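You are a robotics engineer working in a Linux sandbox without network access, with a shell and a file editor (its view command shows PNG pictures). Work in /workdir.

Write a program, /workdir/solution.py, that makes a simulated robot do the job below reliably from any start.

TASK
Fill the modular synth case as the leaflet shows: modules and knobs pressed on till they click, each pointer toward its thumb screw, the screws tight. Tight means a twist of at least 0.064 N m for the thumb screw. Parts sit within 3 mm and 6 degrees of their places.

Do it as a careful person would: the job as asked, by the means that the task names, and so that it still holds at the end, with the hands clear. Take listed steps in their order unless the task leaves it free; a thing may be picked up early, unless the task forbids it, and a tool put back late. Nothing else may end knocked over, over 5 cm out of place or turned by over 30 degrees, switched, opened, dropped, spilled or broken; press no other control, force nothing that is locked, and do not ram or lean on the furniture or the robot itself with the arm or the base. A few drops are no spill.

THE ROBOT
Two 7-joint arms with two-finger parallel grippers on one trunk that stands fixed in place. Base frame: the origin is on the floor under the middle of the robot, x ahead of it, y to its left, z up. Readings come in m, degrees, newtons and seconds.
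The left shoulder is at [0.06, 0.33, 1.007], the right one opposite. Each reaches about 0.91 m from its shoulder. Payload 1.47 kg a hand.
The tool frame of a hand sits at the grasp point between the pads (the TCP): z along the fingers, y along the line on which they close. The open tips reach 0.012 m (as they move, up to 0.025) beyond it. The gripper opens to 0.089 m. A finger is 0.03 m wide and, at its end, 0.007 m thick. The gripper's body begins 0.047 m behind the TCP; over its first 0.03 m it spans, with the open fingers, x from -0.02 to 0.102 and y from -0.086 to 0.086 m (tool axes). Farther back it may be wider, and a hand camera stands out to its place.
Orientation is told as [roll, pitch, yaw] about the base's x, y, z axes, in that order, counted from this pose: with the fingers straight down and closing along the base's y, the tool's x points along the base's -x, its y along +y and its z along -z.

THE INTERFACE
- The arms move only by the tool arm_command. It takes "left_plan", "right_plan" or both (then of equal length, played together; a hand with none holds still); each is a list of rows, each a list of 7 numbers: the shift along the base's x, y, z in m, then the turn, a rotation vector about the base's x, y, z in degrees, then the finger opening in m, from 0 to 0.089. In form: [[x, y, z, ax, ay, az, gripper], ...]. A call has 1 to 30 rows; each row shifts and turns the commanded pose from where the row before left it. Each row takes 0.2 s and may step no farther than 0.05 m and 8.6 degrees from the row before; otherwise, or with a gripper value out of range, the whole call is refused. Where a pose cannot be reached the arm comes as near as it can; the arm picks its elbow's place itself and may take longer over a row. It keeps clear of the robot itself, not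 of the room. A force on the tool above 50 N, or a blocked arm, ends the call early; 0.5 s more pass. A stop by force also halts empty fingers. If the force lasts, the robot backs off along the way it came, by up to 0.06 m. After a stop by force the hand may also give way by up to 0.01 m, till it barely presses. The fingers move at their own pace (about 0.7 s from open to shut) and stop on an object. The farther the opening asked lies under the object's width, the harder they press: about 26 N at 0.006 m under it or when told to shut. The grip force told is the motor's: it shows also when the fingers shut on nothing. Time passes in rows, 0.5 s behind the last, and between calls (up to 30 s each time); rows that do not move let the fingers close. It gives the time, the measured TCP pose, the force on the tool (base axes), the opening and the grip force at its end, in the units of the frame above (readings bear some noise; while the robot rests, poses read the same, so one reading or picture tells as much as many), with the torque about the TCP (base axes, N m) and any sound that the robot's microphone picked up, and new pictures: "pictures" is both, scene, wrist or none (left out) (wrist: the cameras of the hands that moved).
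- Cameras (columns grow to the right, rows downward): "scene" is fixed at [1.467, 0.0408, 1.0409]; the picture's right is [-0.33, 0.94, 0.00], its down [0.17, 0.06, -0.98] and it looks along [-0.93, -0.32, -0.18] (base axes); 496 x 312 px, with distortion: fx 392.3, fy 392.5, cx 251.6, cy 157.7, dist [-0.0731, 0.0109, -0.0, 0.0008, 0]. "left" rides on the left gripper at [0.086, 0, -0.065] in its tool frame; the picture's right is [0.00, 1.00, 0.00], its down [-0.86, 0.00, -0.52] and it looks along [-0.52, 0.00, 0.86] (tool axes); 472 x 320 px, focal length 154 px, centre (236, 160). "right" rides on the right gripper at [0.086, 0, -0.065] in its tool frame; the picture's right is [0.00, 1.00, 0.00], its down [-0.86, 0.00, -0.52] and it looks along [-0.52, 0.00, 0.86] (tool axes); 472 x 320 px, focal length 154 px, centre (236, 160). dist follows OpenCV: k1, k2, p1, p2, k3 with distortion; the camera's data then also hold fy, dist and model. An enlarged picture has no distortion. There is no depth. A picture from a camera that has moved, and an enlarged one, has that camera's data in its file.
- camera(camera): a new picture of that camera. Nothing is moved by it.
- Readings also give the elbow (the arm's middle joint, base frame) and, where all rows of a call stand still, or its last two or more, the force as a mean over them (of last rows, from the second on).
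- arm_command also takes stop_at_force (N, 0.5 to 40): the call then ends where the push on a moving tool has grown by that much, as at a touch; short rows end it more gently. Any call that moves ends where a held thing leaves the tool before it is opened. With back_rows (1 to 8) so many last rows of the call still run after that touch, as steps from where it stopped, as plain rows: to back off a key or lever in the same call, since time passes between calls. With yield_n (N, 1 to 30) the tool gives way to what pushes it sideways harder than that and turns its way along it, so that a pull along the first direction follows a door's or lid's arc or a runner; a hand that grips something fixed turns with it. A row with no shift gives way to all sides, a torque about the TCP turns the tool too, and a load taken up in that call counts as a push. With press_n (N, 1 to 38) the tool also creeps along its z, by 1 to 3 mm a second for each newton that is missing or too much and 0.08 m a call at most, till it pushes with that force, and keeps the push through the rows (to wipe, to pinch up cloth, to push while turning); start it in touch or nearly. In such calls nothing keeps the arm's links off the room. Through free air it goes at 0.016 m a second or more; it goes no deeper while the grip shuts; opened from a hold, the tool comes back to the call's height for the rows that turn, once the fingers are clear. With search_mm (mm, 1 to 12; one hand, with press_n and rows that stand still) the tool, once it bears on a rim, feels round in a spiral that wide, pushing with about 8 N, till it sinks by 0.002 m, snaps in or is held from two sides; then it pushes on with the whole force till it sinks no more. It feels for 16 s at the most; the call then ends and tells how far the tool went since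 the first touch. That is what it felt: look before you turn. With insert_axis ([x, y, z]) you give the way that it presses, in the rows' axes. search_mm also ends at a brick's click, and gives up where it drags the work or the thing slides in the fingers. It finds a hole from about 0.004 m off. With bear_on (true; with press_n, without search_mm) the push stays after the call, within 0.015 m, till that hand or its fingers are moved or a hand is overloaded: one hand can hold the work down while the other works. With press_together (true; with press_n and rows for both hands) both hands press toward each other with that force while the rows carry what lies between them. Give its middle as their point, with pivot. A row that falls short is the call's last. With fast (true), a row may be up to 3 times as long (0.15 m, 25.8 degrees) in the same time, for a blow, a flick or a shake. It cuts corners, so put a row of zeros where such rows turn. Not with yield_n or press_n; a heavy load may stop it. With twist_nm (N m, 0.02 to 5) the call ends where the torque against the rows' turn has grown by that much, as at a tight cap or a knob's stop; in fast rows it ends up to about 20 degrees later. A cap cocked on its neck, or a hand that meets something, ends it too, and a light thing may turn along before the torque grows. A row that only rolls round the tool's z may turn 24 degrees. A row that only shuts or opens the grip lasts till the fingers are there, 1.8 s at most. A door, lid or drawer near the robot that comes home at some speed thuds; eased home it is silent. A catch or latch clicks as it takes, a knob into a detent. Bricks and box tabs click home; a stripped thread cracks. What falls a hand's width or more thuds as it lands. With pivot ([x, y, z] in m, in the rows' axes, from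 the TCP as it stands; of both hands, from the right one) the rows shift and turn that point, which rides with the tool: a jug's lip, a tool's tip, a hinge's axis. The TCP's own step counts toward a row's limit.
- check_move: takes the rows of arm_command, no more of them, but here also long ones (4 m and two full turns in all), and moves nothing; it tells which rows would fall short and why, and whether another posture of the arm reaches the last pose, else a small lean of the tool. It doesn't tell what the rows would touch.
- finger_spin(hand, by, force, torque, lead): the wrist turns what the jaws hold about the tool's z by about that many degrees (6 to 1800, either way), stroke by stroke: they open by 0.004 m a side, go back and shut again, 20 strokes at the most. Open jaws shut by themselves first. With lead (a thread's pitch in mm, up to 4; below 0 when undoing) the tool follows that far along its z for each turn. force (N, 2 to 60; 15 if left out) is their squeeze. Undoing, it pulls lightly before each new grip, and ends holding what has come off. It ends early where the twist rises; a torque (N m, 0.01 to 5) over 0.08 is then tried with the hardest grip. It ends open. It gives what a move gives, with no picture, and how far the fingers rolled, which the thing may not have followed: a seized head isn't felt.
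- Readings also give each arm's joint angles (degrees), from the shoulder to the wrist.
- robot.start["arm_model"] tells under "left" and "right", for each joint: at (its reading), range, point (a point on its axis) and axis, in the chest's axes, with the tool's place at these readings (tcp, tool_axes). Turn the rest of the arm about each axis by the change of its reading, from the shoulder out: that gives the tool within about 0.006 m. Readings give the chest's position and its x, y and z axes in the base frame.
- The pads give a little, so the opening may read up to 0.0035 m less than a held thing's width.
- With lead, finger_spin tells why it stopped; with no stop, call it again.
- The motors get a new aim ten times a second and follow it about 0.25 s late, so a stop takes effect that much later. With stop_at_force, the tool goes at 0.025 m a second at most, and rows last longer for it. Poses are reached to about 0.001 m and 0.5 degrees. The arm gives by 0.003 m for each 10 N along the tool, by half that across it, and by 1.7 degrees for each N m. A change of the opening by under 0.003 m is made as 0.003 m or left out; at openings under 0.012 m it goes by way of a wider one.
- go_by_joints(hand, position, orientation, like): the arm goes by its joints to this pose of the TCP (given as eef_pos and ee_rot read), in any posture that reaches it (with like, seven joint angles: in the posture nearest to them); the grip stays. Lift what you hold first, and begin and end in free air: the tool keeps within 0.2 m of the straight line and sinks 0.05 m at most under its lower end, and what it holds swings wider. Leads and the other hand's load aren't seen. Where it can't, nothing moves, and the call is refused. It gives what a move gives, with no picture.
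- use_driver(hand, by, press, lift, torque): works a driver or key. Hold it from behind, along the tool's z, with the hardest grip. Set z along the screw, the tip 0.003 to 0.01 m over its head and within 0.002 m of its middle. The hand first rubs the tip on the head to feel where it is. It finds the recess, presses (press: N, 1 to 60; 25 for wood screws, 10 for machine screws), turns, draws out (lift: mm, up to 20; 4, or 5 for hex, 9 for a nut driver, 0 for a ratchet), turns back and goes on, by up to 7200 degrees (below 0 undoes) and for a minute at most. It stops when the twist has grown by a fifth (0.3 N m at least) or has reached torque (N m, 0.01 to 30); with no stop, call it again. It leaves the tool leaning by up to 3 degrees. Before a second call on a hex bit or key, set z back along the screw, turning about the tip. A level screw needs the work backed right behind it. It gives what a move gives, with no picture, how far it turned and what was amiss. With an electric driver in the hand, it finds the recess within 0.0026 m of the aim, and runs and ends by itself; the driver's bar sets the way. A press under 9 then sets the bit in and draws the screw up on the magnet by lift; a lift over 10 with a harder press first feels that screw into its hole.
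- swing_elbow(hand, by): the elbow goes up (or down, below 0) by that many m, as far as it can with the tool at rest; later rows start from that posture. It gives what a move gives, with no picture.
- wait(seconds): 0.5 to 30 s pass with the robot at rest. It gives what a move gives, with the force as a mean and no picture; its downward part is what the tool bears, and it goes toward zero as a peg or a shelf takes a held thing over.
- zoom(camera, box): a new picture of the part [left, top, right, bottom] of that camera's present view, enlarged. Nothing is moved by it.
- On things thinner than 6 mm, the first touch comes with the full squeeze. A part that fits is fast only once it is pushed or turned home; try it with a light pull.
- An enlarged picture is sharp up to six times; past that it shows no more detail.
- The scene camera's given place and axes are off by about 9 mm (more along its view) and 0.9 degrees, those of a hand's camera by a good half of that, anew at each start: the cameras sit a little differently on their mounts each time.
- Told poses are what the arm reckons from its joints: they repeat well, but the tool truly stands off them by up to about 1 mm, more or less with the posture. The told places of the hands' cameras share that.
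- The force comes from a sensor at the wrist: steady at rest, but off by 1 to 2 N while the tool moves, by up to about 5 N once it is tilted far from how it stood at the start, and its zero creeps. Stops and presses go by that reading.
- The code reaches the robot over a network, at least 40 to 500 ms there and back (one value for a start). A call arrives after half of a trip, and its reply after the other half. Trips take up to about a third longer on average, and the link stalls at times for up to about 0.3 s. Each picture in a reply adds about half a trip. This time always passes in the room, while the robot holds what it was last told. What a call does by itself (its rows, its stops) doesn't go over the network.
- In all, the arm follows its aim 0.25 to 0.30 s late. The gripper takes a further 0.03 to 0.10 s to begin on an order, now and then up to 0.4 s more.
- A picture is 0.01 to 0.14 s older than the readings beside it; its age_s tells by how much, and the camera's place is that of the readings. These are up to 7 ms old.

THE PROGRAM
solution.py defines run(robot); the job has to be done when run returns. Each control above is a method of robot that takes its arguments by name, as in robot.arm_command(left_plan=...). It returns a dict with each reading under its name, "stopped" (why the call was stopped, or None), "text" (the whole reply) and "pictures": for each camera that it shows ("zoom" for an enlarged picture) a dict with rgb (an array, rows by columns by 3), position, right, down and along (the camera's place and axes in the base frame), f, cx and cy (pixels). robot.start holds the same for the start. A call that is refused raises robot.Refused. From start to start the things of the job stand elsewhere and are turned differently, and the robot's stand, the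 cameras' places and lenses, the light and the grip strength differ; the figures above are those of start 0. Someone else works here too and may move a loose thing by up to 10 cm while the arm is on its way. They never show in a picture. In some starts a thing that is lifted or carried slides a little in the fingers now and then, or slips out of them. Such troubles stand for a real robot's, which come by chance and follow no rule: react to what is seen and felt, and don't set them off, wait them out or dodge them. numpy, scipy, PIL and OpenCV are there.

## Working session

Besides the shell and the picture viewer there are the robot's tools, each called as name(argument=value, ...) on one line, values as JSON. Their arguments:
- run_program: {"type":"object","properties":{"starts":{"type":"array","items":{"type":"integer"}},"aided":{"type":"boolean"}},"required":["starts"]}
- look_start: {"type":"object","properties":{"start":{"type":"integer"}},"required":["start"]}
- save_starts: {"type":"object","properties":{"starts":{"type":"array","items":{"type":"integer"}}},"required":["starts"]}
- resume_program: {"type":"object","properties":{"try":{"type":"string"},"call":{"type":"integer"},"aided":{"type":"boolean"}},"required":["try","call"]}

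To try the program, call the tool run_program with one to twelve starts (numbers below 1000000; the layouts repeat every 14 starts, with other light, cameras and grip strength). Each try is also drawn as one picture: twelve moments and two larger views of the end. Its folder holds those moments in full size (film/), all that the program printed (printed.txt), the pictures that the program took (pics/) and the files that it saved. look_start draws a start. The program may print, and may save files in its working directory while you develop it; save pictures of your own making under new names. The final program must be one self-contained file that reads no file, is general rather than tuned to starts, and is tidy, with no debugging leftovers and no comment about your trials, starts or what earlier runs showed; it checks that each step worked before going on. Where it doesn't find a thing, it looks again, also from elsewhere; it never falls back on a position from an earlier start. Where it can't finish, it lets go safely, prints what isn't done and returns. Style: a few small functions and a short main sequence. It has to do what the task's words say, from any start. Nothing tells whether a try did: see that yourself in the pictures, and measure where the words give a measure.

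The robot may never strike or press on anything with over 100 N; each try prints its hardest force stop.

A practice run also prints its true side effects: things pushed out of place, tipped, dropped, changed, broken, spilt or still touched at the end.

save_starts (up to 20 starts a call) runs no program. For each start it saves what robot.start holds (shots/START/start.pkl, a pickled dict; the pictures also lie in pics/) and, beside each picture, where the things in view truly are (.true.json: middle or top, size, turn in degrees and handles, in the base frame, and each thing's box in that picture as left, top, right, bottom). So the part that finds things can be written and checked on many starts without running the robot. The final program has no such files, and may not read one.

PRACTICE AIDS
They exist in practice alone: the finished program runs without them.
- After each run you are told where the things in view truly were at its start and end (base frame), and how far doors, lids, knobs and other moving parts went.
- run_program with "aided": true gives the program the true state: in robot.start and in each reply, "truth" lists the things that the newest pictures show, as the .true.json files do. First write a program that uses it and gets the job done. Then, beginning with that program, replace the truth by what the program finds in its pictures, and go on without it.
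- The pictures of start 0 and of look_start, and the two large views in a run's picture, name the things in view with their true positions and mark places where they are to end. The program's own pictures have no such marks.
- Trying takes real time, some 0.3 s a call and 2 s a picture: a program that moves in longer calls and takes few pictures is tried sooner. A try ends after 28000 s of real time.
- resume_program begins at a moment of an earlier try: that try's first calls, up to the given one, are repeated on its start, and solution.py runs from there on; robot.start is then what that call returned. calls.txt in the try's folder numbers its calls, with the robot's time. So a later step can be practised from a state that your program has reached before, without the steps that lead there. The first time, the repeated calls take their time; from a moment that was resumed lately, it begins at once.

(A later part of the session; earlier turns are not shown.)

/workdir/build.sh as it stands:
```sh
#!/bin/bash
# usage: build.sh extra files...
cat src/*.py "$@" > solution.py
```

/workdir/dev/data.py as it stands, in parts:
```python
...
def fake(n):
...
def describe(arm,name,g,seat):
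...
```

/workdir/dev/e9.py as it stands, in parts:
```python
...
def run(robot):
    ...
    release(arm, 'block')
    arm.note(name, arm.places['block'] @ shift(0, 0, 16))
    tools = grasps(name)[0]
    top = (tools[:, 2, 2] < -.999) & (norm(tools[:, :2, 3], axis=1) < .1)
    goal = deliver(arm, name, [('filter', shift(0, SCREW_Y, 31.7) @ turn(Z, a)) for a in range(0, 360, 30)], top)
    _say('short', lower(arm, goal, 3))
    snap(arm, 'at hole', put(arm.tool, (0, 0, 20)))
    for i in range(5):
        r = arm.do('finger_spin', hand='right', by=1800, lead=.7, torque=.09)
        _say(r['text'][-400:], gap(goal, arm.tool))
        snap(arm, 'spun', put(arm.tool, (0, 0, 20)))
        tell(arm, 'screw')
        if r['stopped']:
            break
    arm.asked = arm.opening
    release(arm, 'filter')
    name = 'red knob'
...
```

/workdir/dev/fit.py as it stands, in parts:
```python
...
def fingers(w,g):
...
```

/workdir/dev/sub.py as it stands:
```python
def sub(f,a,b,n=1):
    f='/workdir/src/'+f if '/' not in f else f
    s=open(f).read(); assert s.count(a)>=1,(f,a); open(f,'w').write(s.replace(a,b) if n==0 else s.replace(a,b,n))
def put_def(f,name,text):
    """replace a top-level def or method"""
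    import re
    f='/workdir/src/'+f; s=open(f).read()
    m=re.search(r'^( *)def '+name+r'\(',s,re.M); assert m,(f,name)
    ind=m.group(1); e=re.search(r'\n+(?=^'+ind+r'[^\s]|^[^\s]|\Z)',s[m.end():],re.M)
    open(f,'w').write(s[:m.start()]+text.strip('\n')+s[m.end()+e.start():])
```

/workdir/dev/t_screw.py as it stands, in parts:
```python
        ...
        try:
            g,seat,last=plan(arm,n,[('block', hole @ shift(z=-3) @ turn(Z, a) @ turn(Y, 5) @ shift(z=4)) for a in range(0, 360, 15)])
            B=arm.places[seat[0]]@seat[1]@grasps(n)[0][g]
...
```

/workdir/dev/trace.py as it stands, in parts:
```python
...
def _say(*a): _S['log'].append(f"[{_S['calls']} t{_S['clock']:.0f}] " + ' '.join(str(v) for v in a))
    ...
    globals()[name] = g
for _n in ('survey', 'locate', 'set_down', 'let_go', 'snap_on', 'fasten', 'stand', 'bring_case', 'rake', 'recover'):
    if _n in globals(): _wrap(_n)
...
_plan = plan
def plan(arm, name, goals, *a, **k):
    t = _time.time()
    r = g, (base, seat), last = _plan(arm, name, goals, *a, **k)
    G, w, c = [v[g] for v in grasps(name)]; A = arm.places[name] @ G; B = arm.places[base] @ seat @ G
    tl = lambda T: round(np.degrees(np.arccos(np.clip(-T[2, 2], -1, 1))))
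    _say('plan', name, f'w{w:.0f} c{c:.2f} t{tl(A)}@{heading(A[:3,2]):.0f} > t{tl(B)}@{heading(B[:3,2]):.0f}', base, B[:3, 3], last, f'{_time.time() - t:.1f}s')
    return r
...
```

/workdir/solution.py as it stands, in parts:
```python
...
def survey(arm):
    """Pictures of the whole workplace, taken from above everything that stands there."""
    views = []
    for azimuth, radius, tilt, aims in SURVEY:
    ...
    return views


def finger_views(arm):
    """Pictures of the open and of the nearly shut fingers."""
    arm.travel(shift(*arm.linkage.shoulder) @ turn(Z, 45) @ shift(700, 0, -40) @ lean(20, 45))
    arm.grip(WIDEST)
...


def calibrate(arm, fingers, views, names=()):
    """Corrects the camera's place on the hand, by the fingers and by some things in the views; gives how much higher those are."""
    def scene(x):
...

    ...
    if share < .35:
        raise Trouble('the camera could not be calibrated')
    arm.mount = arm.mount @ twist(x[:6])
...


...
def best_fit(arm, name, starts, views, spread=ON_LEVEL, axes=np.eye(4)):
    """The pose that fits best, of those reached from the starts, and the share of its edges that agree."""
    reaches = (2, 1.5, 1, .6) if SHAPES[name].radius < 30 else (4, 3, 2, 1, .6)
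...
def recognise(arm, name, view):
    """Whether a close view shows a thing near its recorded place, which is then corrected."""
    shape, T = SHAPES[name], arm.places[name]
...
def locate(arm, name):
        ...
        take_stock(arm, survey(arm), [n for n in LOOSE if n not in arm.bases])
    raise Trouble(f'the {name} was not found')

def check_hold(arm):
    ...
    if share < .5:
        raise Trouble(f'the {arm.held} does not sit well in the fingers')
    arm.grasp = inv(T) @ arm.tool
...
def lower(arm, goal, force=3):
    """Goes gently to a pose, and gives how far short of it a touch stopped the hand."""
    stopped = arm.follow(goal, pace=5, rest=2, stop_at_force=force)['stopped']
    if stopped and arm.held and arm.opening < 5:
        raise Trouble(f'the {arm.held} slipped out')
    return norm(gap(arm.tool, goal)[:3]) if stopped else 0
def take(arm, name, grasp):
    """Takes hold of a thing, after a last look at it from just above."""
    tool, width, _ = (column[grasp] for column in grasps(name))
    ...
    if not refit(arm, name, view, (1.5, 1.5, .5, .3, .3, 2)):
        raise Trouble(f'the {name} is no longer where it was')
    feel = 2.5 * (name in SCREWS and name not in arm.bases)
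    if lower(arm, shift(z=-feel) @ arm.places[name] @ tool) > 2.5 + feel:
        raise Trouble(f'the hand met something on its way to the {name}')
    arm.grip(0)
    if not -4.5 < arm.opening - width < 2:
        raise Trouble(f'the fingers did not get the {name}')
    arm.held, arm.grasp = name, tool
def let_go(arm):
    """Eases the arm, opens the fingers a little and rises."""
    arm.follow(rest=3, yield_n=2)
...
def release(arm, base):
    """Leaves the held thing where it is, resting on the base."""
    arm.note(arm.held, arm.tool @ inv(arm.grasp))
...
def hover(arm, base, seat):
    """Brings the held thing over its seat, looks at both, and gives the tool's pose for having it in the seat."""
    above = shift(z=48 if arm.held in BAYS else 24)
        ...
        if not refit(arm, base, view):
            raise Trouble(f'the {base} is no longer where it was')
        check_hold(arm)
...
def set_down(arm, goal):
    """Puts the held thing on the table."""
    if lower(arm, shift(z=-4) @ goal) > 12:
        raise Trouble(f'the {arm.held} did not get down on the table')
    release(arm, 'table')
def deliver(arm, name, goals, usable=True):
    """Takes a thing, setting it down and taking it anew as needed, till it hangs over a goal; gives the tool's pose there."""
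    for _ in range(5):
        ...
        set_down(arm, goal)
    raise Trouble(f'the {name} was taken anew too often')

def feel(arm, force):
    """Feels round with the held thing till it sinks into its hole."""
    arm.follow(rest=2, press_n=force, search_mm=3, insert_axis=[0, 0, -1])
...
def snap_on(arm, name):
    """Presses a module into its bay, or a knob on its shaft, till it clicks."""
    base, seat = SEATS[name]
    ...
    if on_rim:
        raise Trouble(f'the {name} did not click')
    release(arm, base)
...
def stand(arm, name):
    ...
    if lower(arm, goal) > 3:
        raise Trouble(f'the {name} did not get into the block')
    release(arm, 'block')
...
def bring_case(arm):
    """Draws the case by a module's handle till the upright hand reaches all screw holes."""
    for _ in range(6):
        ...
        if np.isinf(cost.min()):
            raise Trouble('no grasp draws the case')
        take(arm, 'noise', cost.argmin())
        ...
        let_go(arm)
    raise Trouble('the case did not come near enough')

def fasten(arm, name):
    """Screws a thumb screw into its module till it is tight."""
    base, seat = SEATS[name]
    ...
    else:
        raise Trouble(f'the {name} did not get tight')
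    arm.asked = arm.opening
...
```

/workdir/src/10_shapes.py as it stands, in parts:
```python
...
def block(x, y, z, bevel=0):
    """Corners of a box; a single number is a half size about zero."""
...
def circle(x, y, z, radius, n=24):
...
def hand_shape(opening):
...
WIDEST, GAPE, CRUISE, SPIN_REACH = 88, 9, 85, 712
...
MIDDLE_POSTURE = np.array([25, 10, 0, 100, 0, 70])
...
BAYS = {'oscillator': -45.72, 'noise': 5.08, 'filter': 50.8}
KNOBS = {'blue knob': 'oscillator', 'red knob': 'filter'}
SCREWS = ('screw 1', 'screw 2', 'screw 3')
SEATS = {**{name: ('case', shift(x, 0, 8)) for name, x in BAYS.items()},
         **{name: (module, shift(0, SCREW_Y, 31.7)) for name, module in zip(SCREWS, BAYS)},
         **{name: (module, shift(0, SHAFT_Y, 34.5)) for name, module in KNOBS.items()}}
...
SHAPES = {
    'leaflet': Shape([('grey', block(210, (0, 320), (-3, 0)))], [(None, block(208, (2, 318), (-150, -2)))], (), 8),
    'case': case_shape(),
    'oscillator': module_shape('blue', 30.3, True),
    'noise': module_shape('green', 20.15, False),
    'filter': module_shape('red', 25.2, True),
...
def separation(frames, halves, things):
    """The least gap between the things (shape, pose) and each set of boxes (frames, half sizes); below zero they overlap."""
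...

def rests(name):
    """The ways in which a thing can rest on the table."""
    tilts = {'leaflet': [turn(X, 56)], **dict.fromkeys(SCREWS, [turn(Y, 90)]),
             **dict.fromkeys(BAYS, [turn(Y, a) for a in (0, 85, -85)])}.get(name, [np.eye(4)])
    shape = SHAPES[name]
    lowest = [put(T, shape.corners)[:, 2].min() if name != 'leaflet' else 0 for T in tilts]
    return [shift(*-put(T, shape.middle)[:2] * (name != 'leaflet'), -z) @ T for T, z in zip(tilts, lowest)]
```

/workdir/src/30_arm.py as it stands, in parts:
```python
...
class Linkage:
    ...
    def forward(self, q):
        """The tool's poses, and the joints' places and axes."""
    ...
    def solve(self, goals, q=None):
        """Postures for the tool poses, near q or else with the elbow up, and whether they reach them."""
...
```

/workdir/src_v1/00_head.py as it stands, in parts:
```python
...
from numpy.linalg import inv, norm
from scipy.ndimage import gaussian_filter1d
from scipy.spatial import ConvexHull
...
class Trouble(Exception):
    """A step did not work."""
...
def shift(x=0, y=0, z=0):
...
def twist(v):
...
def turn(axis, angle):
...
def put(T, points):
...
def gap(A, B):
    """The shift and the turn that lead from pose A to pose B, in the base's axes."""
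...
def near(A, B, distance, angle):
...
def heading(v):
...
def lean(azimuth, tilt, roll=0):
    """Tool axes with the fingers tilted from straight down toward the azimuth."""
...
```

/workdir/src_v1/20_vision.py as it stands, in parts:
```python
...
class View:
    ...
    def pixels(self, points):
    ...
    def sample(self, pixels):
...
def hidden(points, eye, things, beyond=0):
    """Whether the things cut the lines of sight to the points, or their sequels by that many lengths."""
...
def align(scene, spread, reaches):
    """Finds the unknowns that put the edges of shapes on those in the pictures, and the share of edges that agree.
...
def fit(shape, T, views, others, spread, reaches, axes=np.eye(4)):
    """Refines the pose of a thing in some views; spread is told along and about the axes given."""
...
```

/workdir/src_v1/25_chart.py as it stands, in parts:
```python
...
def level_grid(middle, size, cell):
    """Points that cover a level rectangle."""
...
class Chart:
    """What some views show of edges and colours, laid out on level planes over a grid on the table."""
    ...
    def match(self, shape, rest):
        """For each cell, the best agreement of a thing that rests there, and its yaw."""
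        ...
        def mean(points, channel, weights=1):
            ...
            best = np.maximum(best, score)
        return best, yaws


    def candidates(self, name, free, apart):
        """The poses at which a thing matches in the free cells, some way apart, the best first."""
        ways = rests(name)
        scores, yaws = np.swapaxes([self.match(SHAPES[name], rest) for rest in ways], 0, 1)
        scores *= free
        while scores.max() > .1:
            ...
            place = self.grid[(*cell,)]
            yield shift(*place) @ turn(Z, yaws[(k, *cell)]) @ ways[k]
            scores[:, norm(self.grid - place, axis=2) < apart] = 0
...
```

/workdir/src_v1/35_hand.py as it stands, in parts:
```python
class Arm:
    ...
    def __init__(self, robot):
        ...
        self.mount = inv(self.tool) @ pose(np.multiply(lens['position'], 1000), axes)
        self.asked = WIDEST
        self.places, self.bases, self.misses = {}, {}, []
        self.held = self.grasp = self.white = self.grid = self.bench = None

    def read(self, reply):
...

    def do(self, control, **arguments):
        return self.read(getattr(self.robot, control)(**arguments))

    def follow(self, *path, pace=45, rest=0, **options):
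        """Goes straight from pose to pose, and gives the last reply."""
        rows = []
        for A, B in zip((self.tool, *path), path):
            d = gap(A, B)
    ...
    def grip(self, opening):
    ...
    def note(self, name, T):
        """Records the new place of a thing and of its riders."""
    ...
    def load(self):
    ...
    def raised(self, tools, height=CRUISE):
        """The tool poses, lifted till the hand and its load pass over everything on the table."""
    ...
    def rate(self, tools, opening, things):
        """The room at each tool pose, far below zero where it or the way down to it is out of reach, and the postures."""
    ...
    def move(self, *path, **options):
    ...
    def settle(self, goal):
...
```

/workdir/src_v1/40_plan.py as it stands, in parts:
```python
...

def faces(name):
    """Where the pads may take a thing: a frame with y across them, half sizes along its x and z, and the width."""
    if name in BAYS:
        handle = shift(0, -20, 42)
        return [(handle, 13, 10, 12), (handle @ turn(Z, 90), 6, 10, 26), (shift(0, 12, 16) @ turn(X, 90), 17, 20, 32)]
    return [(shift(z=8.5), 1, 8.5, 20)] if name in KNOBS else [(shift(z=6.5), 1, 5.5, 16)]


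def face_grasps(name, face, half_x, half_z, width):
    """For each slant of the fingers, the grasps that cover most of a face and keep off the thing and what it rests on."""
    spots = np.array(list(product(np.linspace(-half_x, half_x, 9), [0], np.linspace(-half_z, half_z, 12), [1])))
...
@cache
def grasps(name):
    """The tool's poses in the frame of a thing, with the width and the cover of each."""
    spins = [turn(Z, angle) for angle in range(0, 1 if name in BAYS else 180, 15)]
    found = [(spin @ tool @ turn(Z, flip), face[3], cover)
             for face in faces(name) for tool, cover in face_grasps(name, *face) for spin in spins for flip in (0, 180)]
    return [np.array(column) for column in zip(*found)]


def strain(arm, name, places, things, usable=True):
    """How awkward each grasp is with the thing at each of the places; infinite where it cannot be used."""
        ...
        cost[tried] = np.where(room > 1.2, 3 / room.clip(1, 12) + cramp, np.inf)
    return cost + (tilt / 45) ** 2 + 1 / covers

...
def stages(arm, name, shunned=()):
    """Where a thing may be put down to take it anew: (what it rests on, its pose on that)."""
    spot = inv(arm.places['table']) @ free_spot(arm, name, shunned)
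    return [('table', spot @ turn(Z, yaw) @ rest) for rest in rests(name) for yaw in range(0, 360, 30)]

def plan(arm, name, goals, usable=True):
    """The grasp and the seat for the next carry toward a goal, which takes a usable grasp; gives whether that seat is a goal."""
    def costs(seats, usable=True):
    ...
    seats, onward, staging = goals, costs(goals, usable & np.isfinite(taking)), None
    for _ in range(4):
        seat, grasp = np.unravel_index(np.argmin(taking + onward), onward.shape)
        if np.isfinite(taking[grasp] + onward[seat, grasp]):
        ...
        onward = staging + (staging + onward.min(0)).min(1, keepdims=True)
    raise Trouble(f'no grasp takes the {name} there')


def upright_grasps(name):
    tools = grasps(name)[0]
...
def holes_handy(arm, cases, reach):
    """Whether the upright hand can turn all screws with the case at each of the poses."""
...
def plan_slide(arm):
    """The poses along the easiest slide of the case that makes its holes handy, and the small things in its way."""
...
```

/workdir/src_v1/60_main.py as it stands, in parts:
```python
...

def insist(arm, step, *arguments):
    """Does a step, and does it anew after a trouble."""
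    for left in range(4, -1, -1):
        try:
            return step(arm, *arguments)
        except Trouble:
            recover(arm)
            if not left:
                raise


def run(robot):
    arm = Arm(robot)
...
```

```bash
cd /workdir; python - <<'E'
import sys; sys.path.insert(0,'dev')
from sub import *
sub('00_head.py','import gaussian_filter1d','import gaussian_filter1d, maximum_filter1d')
f='10_shapes.py'
put_def(f,'rests','''
def rests(name):
    """The ways in which a thing can rest on a level top, the usual one first."""
    tilts = {**dict.fromkeys(SCREWS, (90, 180)), **dict.fromkeys(KNOBS, (0, 90, 180)), **dict.fromkeys(BAYS, (0, 85, -85))}
    ways, shape = [turn(Y, a) for a in tilts.get(name, [0])], SHAPES[name]
    if name == 'leaflet':
        return [turn(X, 56)]
    return [shift(*-put(T, shape.middle)[:2], -put(T, shape.corners)[:, 2].min()) @ T for T in ways]
''')
f='25_chart.py'
sub(f,'''        return best, yaws


    def candidates(self, name, free, apart):
        """The poses at which a thing matches in the free cells, some way apart, the best first."""
        ways = rests(name)
        scores, yaws = np.swapaxes([self.match(SHAPES[name], rest) for rest in ways], 0, 1)
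''','''        return best, yaws

    def candidates(self, shape, ways, free, apart):
        """The scores and poses at which a thing matches in the free cells, some way apart, the best first."""
        scores, yaws = np.swapaxes([self.match(shape, rest) for rest in ways], 0, 1)
''')
sub(f,"yield shift(*place) @","yield scores.max(), shift(*place) @")
f='35_hand.py'
sub(f,'''        self.asked = WIDEST
        self.places, self.bases, self.misses = {}, {}, []
        self.held = self.grasp = self.white''','''        self.asked, self.failures = WIDEST, 0
        self.places, self.bases = {}, {}
        self.held = self.grasp = self.origin = self.white''')
put_def(f,'travel','''
    def skimming(self, path, q):
        """The path at the least heights that leave room, so that a load cannot fall far."""
        levels = np.array([self.raised(shift(z=-999) @ path, height) for height in range(CRUISE, 30, -10)])
        roomy = [self.room(level, q, self.opening, self.things(), self.load()) > 15 for level in levels[1:]]
        return levels[-maximum_filter1d(-np.cumprod(roomy, 0).sum(0), 3), range(len(path))]

    def route(self, goal, end):
        """Tool poses along the short way of the joints to the end posture, or round by the middle, high enough to be free."""
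        steps = max(abs(end - self.joints).max() / 7, norm(gap(self.tool, goal)[:2]) / (18 if self.held else 40))
        t = np.linspace(0, 1, int(steps) + 3)[:, None]
        detour = np.r_[MIDDLE_POSTURE - (self.joints + end)[:6] / 2, 0]
        for share in (0, .4, .8, 1.2):
            q = self.joints + t * (end - self.joints) + share * 4 * t * (1 - t) * detour
            path = self.raised([self.tool, *self.linkage.forward(q[1:-1])[0], goal])
            room = self.room(path, q, self.opening, self.things(), self.load())
            if room.min() > min(12, room[0] - 2, room[-1] - 2):
                return self.skimming(path, q) if self.held else path
        raise Trouble('there is no free way')

    def travel(self, goal):
        """Rises and goes till the tool is at or over the goal; sets the posture right where the arm has twisted itself."""
        (end,), _ = self.linkage.solve(self.raised([goal]))
        path = self.route(goal, end)
        if not near(self.tool, path[0], 3, 1):
            self.move(path[0], pace=20 if self.held else 45)
        self.move(*path[1:], rest=2)
        if abs(self.joints - self.linkage.solve(path[-1:], end)[0]).max() > 25:
            angles = Rotation.from_matrix(path[-1, :3, :3] * (-1, 1, -1)).as_euler('xyz', degrees=True)
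            self.do('go_by_joints', hand='right', position=(path[-1, :3, 3] / 1000).tolist(), orientation=angles.tolist(), like=end.tolist())
        if not near(self.tool, path[-1], 5, 3):
            raise Trouble('the hand did not get to its place')
''')
put_def(f,'do','''
    def do(self, control, **arguments):
        try:
            return self.read(getattr(self.robot, control)(**arguments))
        except self.robot.Refused as refusal:
            raise Trouble(f'{control} was refused: {refusal}')
''')
f='40_plan.py'
put_def(f,'faces','''
def faces(name):
    """Where the pads may take a thing: its turns about z, a frame with y across them, half sizes along its x and z, and the width."""
    if name in BAYS:
        handle = shift(0, -20, 42)
        return [([0], handle, 13, 10, 12), ([0], handle @ turn(Z, 90), 6, 10, 26), ([0], shift(0, 12, 16) @ turn(X, 90), 17, 20, 32)]
    if name in KNOBS:
        return [(range(0, 180, 15), shift(z=8.5), 1, 8.5, 20), ([0], shift(z=8.5) @ turn(X, 90) @ turn(Y, -90), 5, 5, 17)]
    return [(range(0, 180, 15), shift(z=6.5), 1, 5.5, 16), ([0], shift(z=2.5) @ turn(X, 90) @ turn(Y, -90), 2, 2, 21)]
''')
put_def(f,'grasps','''
def grasps(name):
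    """The tool's poses in the frame of a thing, with the width and the cover of each."""
    found = [(turn(Z, spin) @ tool @ turn(Z, flip), face[3], cover)
             for spins, *face in faces(name) for tool, cover in face_grasps(name, *face) for spin in spins for flip in (0, 180)]
    return [np.array(column) for column in zip(*found)]
''')
sub(f,"    return cost + (tilt / 45) ** 2 + 1 / covers","    return cost + (tilt / 45) ** 2 + 1 / covers + arm.failures * np.random.default_rng(arm.failures).random(cost.shape)")
sub(f,"for rest in rests(name) for yaw in range(0, 360, 30)]","for rest in rests(name)[:1 if name in SCREWS else 3 if name in BAYS else 2] for yaw in range(0, 360, 30)]")
E
cat > src/45_look.py <<'E'
# ---------------------------------------------------------------- looking

SURVEY = ((21, 480, 10, (-30, 12)), (3, 480, 10, (-30, 12)), (3, 660, 35, (15,)), (21, 660, 35, (15,)), (39, 660, 35, (15,)),
          (39, 480, 10, (-20, 12)))
LOOSE = ('case', *BAYS, 'block', *KNOBS, *SCREWS)
TOPS = np.array([0, 16, 39.7])
ON_LEVEL = (3, 3, .5, .3, .3, 5)
SLIDES = ((0, 0), (3, 0), (6, 0), (0, 7), (0, -7), (4, 12), (4, -12))


def survey(arm):
    """Pictures of the whole workplace, taken from above everything that stands there."""
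    views = []
    for azimuth, radius, tilt, aims in SURVEY:
        arm.travel(shift(*arm.linkage.shoulder) @ turn(Z, azimuth) @ shift(radius, 0, 55) @ lean(0, tilt))
        views += [arm.view((arm.tool @ arm.mount)[:3, 3] + put(turn(Z, azimuth), (aim, 0, -100)), 43) for aim in aims]
    return views


def finger_views(arm):
    """Pictures of the open and of the nearly shut fingers."""
    arm.travel(shift(*arm.linkage.shoulder) @ turn(Z, 45) @ shift(700, 0, -40) @ lean(20, 45))
    arm.grip(WIDEST)
    views = [arm.view(put(arm.tool, (0, y, 4)), 19) for y in (-44, 44)]
    arm.grip(20)
    arm.follow(rest=2)
    views.append(arm.view(put(arm.tool, (0, 0, 19)), 21))
    arm.grip(WIDEST)
    return views


def calibrate(arm, fingers, views, names=()):
    """Corrects the camera's place on the hand, by the fingers and by some things in the views; gives how much higher those are."""
    def scene(x):
        things = [(SHAPES[name], arm.places[name] @ twist(np.r_[u, v, x[6], 0, 0, yaw])) for name, (u, v, yaw) in zip(names, x[7:].reshape(-1, 3))]
        sights = [(view, *view.hand, []) for view in fingers] + [(view, *thing, [view.hand]) for view in views for thing in things]
        return [(view, shape, view.camera @ inv(view.camera @ twist(x[:6])) @ T, others) for view, shape, T, others in sights]

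    reaches = (4, 3, 2, 1.5, 1, .6, .4) if names else (12, 8, 8, 4, 4, 2, 2, 1, 1, .5, .5, .3)
    x, share = align(scene, [5, 5, 5, .4, .4, .4] + [3] * (1 + 3 * len(names)), reaches)
    if share < .35:
        raise Trouble('the camera could not be calibrated')
    arm.mount = arm.mount @ twist(x[:6])
    for view in (*fingers, *views):
        view.camera = view.camera @ twist(x[:6])
    return x[6]


def open_cells(arm, name, grid):
    """The cells on which the middle of a thing may rest: within reach, on a top, and clear of the other things."""
    others = arm.things(name, *arm.riders(name))
    borne, covered = (hidden(grid.reshape(-1, 3) + z * Z, 1e5 * Z, others).reshape(grid.shape[:2]) for z in (-4, 3))
    margin = 1 + 2 * int(6 / norm(grid[0, 1] - grid[0, 0]))
    covered = cv2.dilate(covered.astype(np.uint8), np.ones((margin, margin))) > 0
    return borne & ~covered & (norm((grid - arm.linkage.shoulder)[..., :2], axis=2) < 930)


def pointed(view, T):
    """The pose of a knob, turned about its axis till its pointer lies on the palest spoke of its top."""
    spokes = np.stack([circle(0, 0, 17, radius, 120) for radius in range(3, 9)], 1)
    pale = view.sample(view.pixels(put(T, spokes))).min(2).mean(1)
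    spoke = np.argmax(gaussian_filter1d(pale, 2, mode='wrap') - gaussian_filter1d(pale, 8, mode='wrap'))
    return T @ turn(Z, 3 * spoke - 90)


def best_fit(arm, name, starts, views, spread=ON_LEVEL, axes=np.eye(4)):
    """The pose that fits best, of those reached from the starts, and the share of its edges that agree."""
    shape, riders, fits = SHAPES[name], arm.riders(name), []
    reaches = (2, 1.5, 1, .6) if shape.radius < 30 else (4, 3, 2, 1, .6)
    around = arm.things(name, *riders, 'table', 'wall') + [(SHAPES[n], arm.tool @ inv(arm.grasp)) for n in {arm.held} - {None, name}]
    for T in starts:
        others = around + [(SHAPES[rider], T @ inv(arm.places[name]) @ arm.places[rider]) for rider in riders]
        if name in KNOBS and T[2, 2] > .9:
            T = pointed(views[0], fit(shape, T, views, others, spread, reaches[:2], axes)[0])
        fits.append(fit(shape, T, views, others, spread, reaches, axes))
    fits.append((None, 0))
    return fits[np.argmax([share + .04 * (rank == 0) for rank, (_, share) in enumerate(fits)])]


def sightings(arm, name, chart, ways, most, apart=20, free=True):
    """The best scores and poses of a thing in a chart; the case and the block look alike from both ends."""
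    found = list(islice(chart.candidates(SHAPES[name], ways, free & open_cells(arm, name, chart.grid), apart), most))
    return [(score, T @ turn(Z, flip)) for score, T in found[:1] for flip in (0, 180)] if name == 'case' else found


def take_stock(arm, views, names):
    """Finds things that rest on the table, roughly."""
    chart = Chart(views, arm.grid, arm.white)
    hiding = {name: arm.places.pop(name) for name in names if name in arm.places and not arm.riders(name)}
    for name in names:
        starts = [T for _, T in sightings(arm, name, chart, rests(name)[:3 if name in BAYS else 1], 1)]
        if starts:
            arm.note(name, best_fit(arm, name, starts, views)[0] if name == 'case' else starts[0])


def close_view(arm, name, side=0):
    """Goes to where the camera looks down on a thing, from some side, and takes a picture of it, if it can get there."""
    shape = SHAPES[name]
    middle = put(arm.places[name], shape.middle)
    azimuth, back = heading(middle - arm.linkage.shoulder), shift(-40, 0, -110 - shape.radius / 3)
    tools = arm.raised([shift(*middle) @ lean(azimuth + a, tilt, side) @ back for tilt in (15, 0, 30, 45, 60) for a in (0, -45)])
    q, good = arm.linkage.solve(tools)
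    good &= arm.room(tools, q, arm.opening, arm.things()) > 15
    if good.any():
        arm.travel(tools[good][0])
        return arm.view(middle, shape.radius + 20)


def refit(arm, name, view, spread=ON_LEVEL, starts=None):
    """Whether a view shows a thing at its recorded place, or at one of the starts; that place is then corrected."""
    T, share = best_fit(arm, name, [arm.places[name]] if starts is None else starts, [view], spread)
    if share > .55:
        arm.note(name, T)
    return share > .55


def recognise(arm, name, view):
    """Whether a close view shows a thing near its recorded place, which is then corrected."""
    shape, T = SHAPES[name], arm.places[name]
    if name in arm.bases:
        return refit(arm, name, view, (1, 1, .3 if name in SCREWS else 3, 1, 1, 3))
    tops = arm.grid[0, 0, 2] + TOPS
    middle = np.r_[put(T, shape.middle)[:2], tops[np.argmin(abs(tops - put(T, shape.corners)[:, 2].min()))]]
    grid = level_grid(middle, [shape.radius + 25] * 2, 1 if shape.radius < 30 else 2)
    found = sightings(arm, name, Chart([view], grid, arm.white), rests(name), 5, shape.radius / 12, norm(grid - middle, axis=2) < 30)
    if name == 'block':
        found = [(score, start @ turn(Z, 180 * (start[:3, 0] @ T[:3, 0] < 0))) for score, start in found[:1]]
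    return refit(arm, name, view, starts=[start for _, start in found])


def confirm(arm, name):
    """Whether a thing is near its recorded place, as seen from one of two sides."""
    views = (close_view(arm, name, side) for side in (0, 60))
    return name in arm.places and any(view and recognise(arm, name, view) for view in views)


def search(arm, name):
    """Looks for a thing all over the table and on top of the other things, and has a close look at the likeliest spots."""
    views, found = survey(arm), []
    if arm.failures > 1:
        take_stock(arm, views, [other for other in LOOSE if other not in (*arm.bases, name)])
    for top in TOPS[:1 if name in ('case', 'block') else 3]:
        found += sightings(arm, name, Chart(views, arm.grid + top * Z, arm.white), rests(name), 4)
    for _, T in sorted(found, key=lambda sighting: -sighting[0])[:5]:
        arm.note(name, T)
        if confirm(arm, name):
            return
    raise Trouble(f'the {name} was not found')


def locate(arm, name):
    """Measures the place of a thing, and searches for it where it is not."""
    if confirm(arm, name):
        return
    if name in arm.bases:
        locate(arm, arm.bases[name])
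        if confirm(arm, name):
            return
        del arm.bases[name]
    search(arm, name)


def check_hold(arm):
    """Measures how the held thing sits in the fingers; it may have sagged or swung between the pads."""
    shape, T = SHAPES[arm.held], arm.tool @ inv(arm.grasp)
    view = arm.view(put(T, shape.middle), shape.radius + 8)
    pads = arm.tool @ shift(z=18)
    starts = [shift(z=-sag) @ pads @ turn(Y, swing) @ inv(pads) @ T for sag, swing in SLIDES]
    spread = (.2, .3, 3, 1, 2, 3) if arm.held in KNOBS else (3, .3, 3, 1.5, 8, 3)
    T, share = best_fit(arm, arm.held, starts, [view], spread, turn(Z, heading(pads[:3, 1]) - 90))
    if share < .5:
        raise Trouble(f'the {arm.held} does not sit well in the fingers')
    arm.grasp = inv(T) @ arm.tool
E
```

```text
(no output)
```

```bash
cd /workdir; python - <<'E'
import sys; sys.path.insert(0,'dev')
from sub import *
f='45_look.py'
put_def(f,'sightings','''
def sightings(arm, name, chart, ways, most, apart=20, free=True):
    """The best scores and poses of a thing in a chart; the case and the block look alike from both ends."""
    found = list(islice(chart.candidates(SHAPES[name], ways, free & open_cells(arm, name, chart.grid), apart), most))
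    if name in ('case', 'block'):
        found = [(score, T @ turn(Z, flip)) for score, T in found[:1] for flip in (0, 180)]
    if name == 'block' and name in arm.places:
        found = [(score, T) for score, T in found if T[:3, 0] @ arm.places[name][:3, 0] > 0]
    return found
''')
put_def(f,'take_stock','''
def take_stock(arm, views, names):
    """Finds things that rest on the table, roughly."""
    chart = Chart(views, arm.grid, arm.white)
    before = {name: arm.places.pop(name) for name in names if name in arm.places}
    for name in names:
        if name in before:
            arm.places[name] = before[name]
        starts = [T for _, T in sightings(arm, name, chart, rests(name)[:3 if name in BAYS else 1], 1)]
        if starts:
            arm.note(name, best_fit(arm, name, starts, views)[0] if name == 'case' else starts[0])
''')
sub(f,'''    if name == 'block':
        found = [(score, start @ turn(Z, 180 * (start[:3, 0] @ T[:3, 0] < 0))) for score, start in found[:1]]
''','')
f='40_plan.py'
sub(f,'''"""The grasp and the seat for the next carry toward a goal, which takes a usable grasp; gives whether that seat is a goal."""''',
 '''"""The grasp and the seat for the next carry toward a goal, which takes a usable grasp, and whether that seat is a goal."""''')
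sub(f,"    for _ in range(4):\n        seat, grasp","    for _ in range(4 * np.isfinite(taking).any()):\n        seat, grasp")
sub(f,"    raise Trouble(f'no grasp takes the {name} there')\n","")
E
cat > src/50_skills.py <<'E'


# ---------------------------------------------------------------- handling

def lower(arm, goal, force=3):
    """Goes gently to a pose, and gives how far short of it a touch stopped the hand."""
    stopped = arm.follow(goal, pace=5, rest=2, stop_at_force=force)['stopped']
    if stopped and arm.held and arm.opening < 5:
        raise Trouble(f'the {arm.held} slipped out')
    return norm(gap(arm.tool, goal)[:3]) if stopped else 0


def take(arm, name, grasp):
    """Takes hold of a thing, after a last look at it from just above."""
    tool, width, _ = (column[grasp] for column in grasps(name))
    arm.travel(arm.places[name] @ tool)
    arm.grip(width + GAPE)
    arm.settle(shift(z=35) @ arm.places[name] @ tool)
    view = arm.view(put(arm.places[name], SHAPES[name].middle), SHAPES[name].radius + 10)
    if not refit(arm, name, view, (1.5, 1.5, .5, .3, .3, 2)):
        raise Trouble(f'the {name} is no longer where it was')
    feel = 2.5 * (name in SCREWS and name not in arm.bases)
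    if lower(arm, shift(z=-feel) @ arm.places[name] @ tool) > 2.5 + feel:
        raise Trouble(f'the hand met something on its way to the {name}')
    arm.grip(0)
    if not -4.5 < arm.opening - width < 2:
        raise Trouble(f'the fingers did not get the {name}')
    arm.held, arm.grasp = name, tool


def let_go(arm):
    """Eases the arm, opens the fingers a little and rises."""
    arm.follow(rest=3, yield_n=2)
    arm.held = None
    arm.grip(min(arm.opening + GAPE, WIDEST))
    arm.follow(shift(z=25) @ arm.tool, pace=10)


def release(arm, base):
    """Leaves the held thing where it is, resting on the base."""
    arm.note(arm.held, arm.tool @ inv(arm.grasp))
    if base != 'table':
        arm.bases[arm.held] = base
    let_go(arm)


def hover(arm, base, seat):
    """Brings the held thing over its seat, looks at both, and gives the tool's pose for having it in the seat."""
    above = shift(z=48 if arm.held in BAYS else 24)
    arm.travel(arm.places[base] @ seat @ arm.grasp)
    check_hold(arm)
    arm.settle(above @ arm.places[base] @ seat @ arm.grasp)
    if base != 'table':
        view = arm.view(put(arm.places[base], SHAPES[base].middle), SHAPES[base].radius)
        if not refit(arm, base, view):
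            raise Trouble(f'the {base} is no longer where it was')
        check_hold(arm)
    goal = arm.places[base] @ seat @ arm.grasp
    arm.settle(above @ goal)
    return goal


def set_down(arm, goal):
    """Puts the held thing on the table."""
    if lower(arm, shift(z=-4) @ goal) > 12:
        raise Trouble(f'the {arm.held} did not get down on the table')
    release(arm, 'table')


def tow(arm, name):
    """Draws a module that no grasp reaches toward the robot, with the finger tips on its top."""
    tool, way = plan_tow(arm, name)
    arm.travel(tool)
    arm.grip(0)
    arm.settle(shift(z=12) @ tool)
    if not lower(arm, shift(z=-8) @ tool):
        raise Trouble(f'the fingers missed the {name}')
    arm.follow(shift(z=-3) @ arm.tool, shift(*way - 3 * Z) @ arm.tool, pace=4, stop_at_force=20)
    arm.note(name, shift(*way * .6) @ arm.places[name])
    let_go(arm)


def deliver(arm, name, goals, usable=True):
    """Takes a thing, setting it down and taking it anew as needed, till it hangs over a goal; gives the tool's pose there."""
    for _ in range(6):
        locate(arm, name)
        carry = plan(arm, name, goals, usable)
        if not carry and name in BAYS:
            tow(arm, name)
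            continue
        if not carry:
            raise Trouble(f'no grasp takes the {name} there')
        grasp, (base, seat), last = carry
        take(arm, name, grasp)
        arm.origin = arm.bases.pop(name, 'table')
        arm.move(shift(z=15) @ arm.tool, pace=5)
        goal = hover(arm, base, seat)
        if last:
            return goal
        set_down(arm, goal)
    raise Trouble(f'the {name} was taken anew too often')


def feel(arm, force):
    """Feels round with the held thing till it sinks into its hole."""
    arm.follow(rest=2, press_n=force, search_mm=3, insert_axis=[0, 0, -1])


def recover(arm):
    """After a trouble: puts what is still held back where it was taken, or notes where it fell, and gets clear."""
    arm.follow(rest=2)
    name = arm.held
    if name and name not in arm.bases and arm.opening > 5:
        arm.move(shift(z=15) @ arm.tool, pace=5)
        arm.travel(arm.places[name] @ arm.grasp)
        lower(arm, shift(z=-4) @ arm.places[name] @ arm.grasp)
        return release(arm, arm.origin)
    if name and name not in arm.bases:
        middle = put(arm.tool @ inv(arm.grasp), SHAPES[name].middle)
        arm.note(name, shift(*middle[:2], arm.grid[0, 0, 2]) @ rests(name)[0])
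    let_go(arm)


# ---------------------------------------------------------------- the steps of the job

def snap_on(arm, name):
    """Presses a module into its bay, or a knob on its shaft, till it clicks."""
    base, seat = SEATS[name]
    locate(arm, base)
    goal = deliver(arm, name, [(base, seat)])
    arm.sounds = ''
    on_rim = lower(arm, goal) > (18 if name in BAYS else 8.5)
    for force in (25, 32):
        if on_rim:
            feel(arm, force)
        if 'snap' not in arm.sounds:
            arm.follow(shift(z=-40) @ goal, pace=4, stop_at_force=force)
        on_rim = 'snap' not in arm.sounds
    if on_rim:
        raise Trouble(f'the {name} did not click')
    release(arm, base)
    check_seat(arm, name, base, seat)


def check_seat(arm, name, base, seat):
    locate(arm, name)
    miss = gap(arm.places[base] @ seat, arm.places[name])
    print(name, miss.round(1))


def stand(arm, name):
    """Stands a screw in a free hole of the block, the farthest first, so that it can be taken from above."""
    locate(arm, 'block')
    taken = [put(inv(arm.places['block']) @ arm.places[other], (0, 0, 0))[0] for other in arm.riders('block')]
    holes = [shift(x, 0, 16) for x in (-36, 0, 36) if all(abs(x - other) > 18 for other in taken)]
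    holes.sort(key=lambda hole: -norm((arm.places['block'] @ hole)[:3, 3] - arm.linkage.shoulder))
    hole = holes[arm.failures // 2 % len(holes)]
    goal = deliver(arm, name, [('block', hole @ shift(z=-3) @ turn(Z, a) @ turn(Y, 5) @ shift(z=4)) for a in range(0, 360, 15)])
    if lower(arm, goal) > 3:
        raise Trouble(f'the {name} did not get into the block')
    release(arm, 'block')
    arm.note(name, arm.places['block'] @ hole)


def bring_case(arm):
    """Draws the case by a module's handle till the upright hand reaches all screw holes."""
    for _ in range(6):
        locate(arm, 'case')
        if holes_handy(arm, arm.places['case'][None], SPIN_REACH)[0]:
            return
        way, blockers = plan_slide(arm)
        for name in blockers:
            set_down(arm, deliver(arm, name, stages(arm, name, [(SHAPES['case'], T) for T in way[::-2]])[:12]))
        seat = inv(way[0]) @ arm.places['noise']
        cost = strain(arm, 'noise', way[:1] @ seat, arm.things('noise'))
        cost += strain(arm, 'noise', way[-1:] @ seat, arm.things('case', *arm.riders('case')))
        if np.isinf(cost.min()):
            raise Trouble('no grasp draws the case')
        take(arm, 'noise', cost.argmin())
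        arm.move(*way[1:] @ inv(way[0]) @ arm.tool, pace=9, rest=3)
        arm.note('case', arm.tool @ inv(arm.grasp) @ inv(seat))
        let_go(arm)
    raise Trouble('the case did not come near enough')


def fasten(arm, name):
    """Screws a thumb screw into its module till it is tight."""
    base, seat = SEATS[name]
    if name not in arm.bases:
        stand(arm, name)
    locate(arm, base)
    goal = deliver(arm, name, [(base, seat @ turn(Z, a)) for a in range(0, 360, 30)], upright_grasps(name))
    short = lower(arm, goal)
    if short > 6.8:
        feel(arm, 8)
    print(name, 'short', round(short, 1), gap(goal, arm.tool).round(1))
    for _ in range(5):
        if arm.do('finger_spin', hand='right', by=1800, lead=.7, torque=.1)['stopped']:
            break
    else:
        raise Trouble(f'the {name} did not get tight')
    print(name, 'end', gap(goal, arm.tool).round(1))
    arm.asked = arm.opening
    release(arm, base)
    check_seat(arm, name, base, seat)
E
python - <<'E'
import sys; sys.path.insert(0,'dev')
from sub import *
sub('40_plan.py','''def upright_grasps(name):''','''def plan_tow(arm, name):
    """The pose of the shut hand with its lowest edge on the top of a far module, and the free way toward the robot."""
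    shape, T = SHAPES[name], arm.places[name]
    body = put(T @ shape.frames[0], block(*shape.halves[0]))
    spot = put(T, (0, 10, 15))
    azimuth = heading(spot - arm.linkage.shoulder)
    tools = np.array([lean(azimuth, tilt) for tilt in range(20, 65, 5)])
    for tool in tools:
        tips = put(tool, hand_shape(0).corners)
        tool[:3, 3] = np.r_[spot[:2], body[:, 2].max()] - tips[tips[:, 2] < tips[:, 2].min() + .5].mean(0)
    room, q = arm.rate(tools, 0, arm.things(name))
    ways = np.arange(0, 70, 5)[:, None] * put(turn(Z, azimuth), -X)
    free = separation(np.array([shift(*way) @ T @ shape.frames for way in ways]), shape.halves, arm.things(name, 'table')) > 5
    if room.max() < 2 or not free[2]:
        raise Trouble(f'the {name} is out of reach')
    return tools[np.argmax((room > 2) * np.minimum(q[:, 3], 45))], ways[np.cumprod(free[1:]).sum()]


def upright_grasps(name):''')
put_def('60_main.py','insist','''
def insist(arm, step, *arguments):
    """Does a step, and does it anew after a trouble."""
    for arm.failures in range(7):
        try:
            if arm.failures:
                recover(arm)
            return step(arm, *arguments)
        except Trouble as trouble:
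            last = trouble
    raise last
''')
sub('/workdir/dev/trace.py',"'rake', 'recover')","'tow', 'recover', 'search')")
sub('/workdir/dev/trace.py',"""    r = g, (base, seat), last = _plan(arm, name, goals, *a, **k)
""","""    r = _plan(arm, name, goals, *a, **k)
    if not r: _say('plan', name, 'none'); return r
    g, (base, seat), last = r
""")
sub('/workdir/dev/t_screw.py',"g,seat,last=plan(","g,seat,last=r=plan(")
E
cat > dev/t.py <<'E'
from data import *
for s in (4,5,9,0):
    arm=fake(s);n='noise'
    arm.places['oscillator']=arm.places['case']@SEATS['oscillator'][1]
    r=plan(arm,n,[SEATS[n]]);print(s,r and describe(arm,n,r[0],r[1]))
    try:
        tool,way=plan_tow(arm,n);print('  tow',tool[:3,3],tool[:3,2],way,arm.rate(tool[None],0,arm.things(n)))
    except Trouble as e: print(e)
E
python dev/t.py; python dev/t_screw.py 10 | sed 's/  */ /g'
```

```text
4 None
  tow [ 865.27 -143.04  795.48] [ 0.56  0.13 -0.82] [-43.83 -10.18   0.  ] (array([38.94]), array([[13.11, 67.77, -0.01, 54.17,  0.  , 23.07,  0.01]]))
5 None
  tow [ 889.2  -167.53  795.08] [ 0.63  0.12 -0.77] [-63.79 -12.5    0.  ] (array([38.83]), array([[11.1 , 72.24, -0.  , 48.97, -0.  , 18.79,  0.  ]]))
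9 None
  tow [ 919.03 -239.94  793.38] [ 0.81  0.09 -0.57] [-29.84  -3.13   0.  ] (array([13.8]), array([[ 5.99, 78.08, -0.  , 48.79,  0.03, -1.87, -0.02]]))
0 w12 c0.4 t45>45@30 table
  tow [ 913.91 -292.21  786.82] [ 0.71  0.03 -0.71] [-19.98  -0.88   0.  ] (array([20.86]), array([[ 2.54, 75.84, -0.01, 46.94, -0.01, 12.22,  0.  ]]))Traceback (most recent call last):
  File "/workdir/dev/t_screw.py", line 10, in <module>
    g,seat,last=r=plan(arm,n,[('block', hole @ shift(z=-3) @ turn(Z, a) @ turn(Y, 5) @ shift(z=4)) for a in range(0, 360, 15)])
                  ~~~~^^^^^^^^^^^^^^^^^^^^^^^^^^^^^^^^^^^^^^^^^^^^^^^^^^^^^^^^^^^^^^^^^^^^^^^^^^^^^^^^^^^^^^^^^^^^^^^^^^^^^^^^^
  File "/workdir/src/40_plan.py", line 75, in plan
    taking = strain(arm, name, [arm.places[name]], arm.things(name))[0]
             ~~~~~~^^^^^^^^^^^^^^^^^^^^^^^^^^^^^^^^^^^^^^^^^^^^^^^^^
  File "/workdir/src/40_plan.py", line 41, in strain
    tools, widths, covers = grasps(name)
                            ~~~~~~^^^^^^
  File "/workdir/src/40_plan.py", line 35, in grasps
    for spins, *face in faces(name) for tool, cover in face_grasps(name, *face) for spin in spins for flip in (0, 180)]
                                                       ~~~~~~~~~~~^^^^^^^^^^^^^
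  File "/workdir/src/40_plan.py", line 25, in face_grasps
    clear = (floors @ tools @ ends.T).min(2) > ((2.4, 0) if name in SCREWS else 2.4)
            ^^^^^^^^^^^^^^^^^^^^^^^^^^^^^^^^^^^^^^^^^^^^^^^^^^^^^^^^^^^^^^^^^^^^^^^^
ValueError: operands could not be broadcast together with shapes (943,3) (2,) 
```

```bash
cd /workdir; python - <<'E'
import sys; sys.path.insert(0,'dev')
from sub import *
sub('40_plan.py',"> ((2.4, 0) if name in SCREWS else 2.4)","> ((2.4, 0, 0) if name in SCREWS else 2.4)")
E
cat > dev/t.py <<'E'
from data import *
for n in ('noise','screw 1','red knob'):
    t=time.time();G,w,c=grasps(n);print(n,len(G),{k:int((w==k).sum()) for k in set(w.tolist())},time.time()-t)
E
python dev/t.py; python dev/t_screw.py 10 9 | sed 's/  */ /g'; ./build.sh dev/trace.py
```

```text
noise 412 {32: 192, 26: 94, 12: 126} 2.556412935256958
screw 1 2770 {16: 2712, 21: 58} 0.7126357555389404
red knob 2842 {17: 58, 20: 2784} 0.7144577503204346
10 w21 c1.0 t10>10@60 table 2 [ 19 28 2 120 12 25 -50] | w16 c0.6 t10>75@-90 block 3 [ 29 47 -5 106 -59 85 154] | w16 c0.6 t10>75@-90 block 3 [ 30 43 -5 114 -58 84 158]
9 w16 c1.0 t0>0@0 table 3 [ 19 32 0 110 0 38 -11] | w21 c1.0 t0>0@15 table 3 [ 19 32 0 111 0 37 -41] | w21 c1.0 t0>0@15 table 3 [ 19 32 0 111 0 37 -41]
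```

```bash
cd /workdir; python - <<'E'
import sys; sys.path.insert(0,'dev')
from sub import *
f='40_plan.py'
put_def(f,'faces','''
def faces(name):
    """Where the pads may take a thing: how firmly, a frame with y across them, half sizes along its x and z, and the width."""
    handle, ends = shift(0, -20, 42), turn(X, 90) @ turn(Y, -90)
    if name in BAYS:
        return [(1, handle, 13, 10, 12), (1, handle @ turn(Z, 90), 6, 10, 26), (1, shift(0, 12, 16) @ turn(X, 90), 17, 20, 32)]
    if name in KNOBS:
        return [(1, shift(z=8.5), 1, 8.5, 20), (.6, shift(z=8.5) @ ends, 5, 5, 17)]
    return [(1, shift(z=6.5), 1, 5.5, 16), (.3, shift(z=2.5) @ ends, 2, 2, 21)]
''')
put_def(f,'grasps','''
def grasps(name):
    """The tool's poses in the frame of a thing, with the width and the firmness of each; a round face is taken from all sides."""
    found = [(turn(Z, spin) @ tool @ turn(Z, flip), width, firmness * cover)
             for firmness, face, half_x, half_z, width in faces(name) for tool, cover in face_grasps(name, face, half_x, half_z, width)
             for spin in range(0, 180 if half_x == 1 else 1, 15) for flip in (0, 180)]
    return [np.array(column) for column in zip(*found)]
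''')
sub(f,"tools, widths, covers = grasps(name)","tools, widths, firmness = grasps(name)")
sub(f,"1 / covers","1 / firmness")
E
./build.sh dev/trace.py
```

```text
(no output)
```

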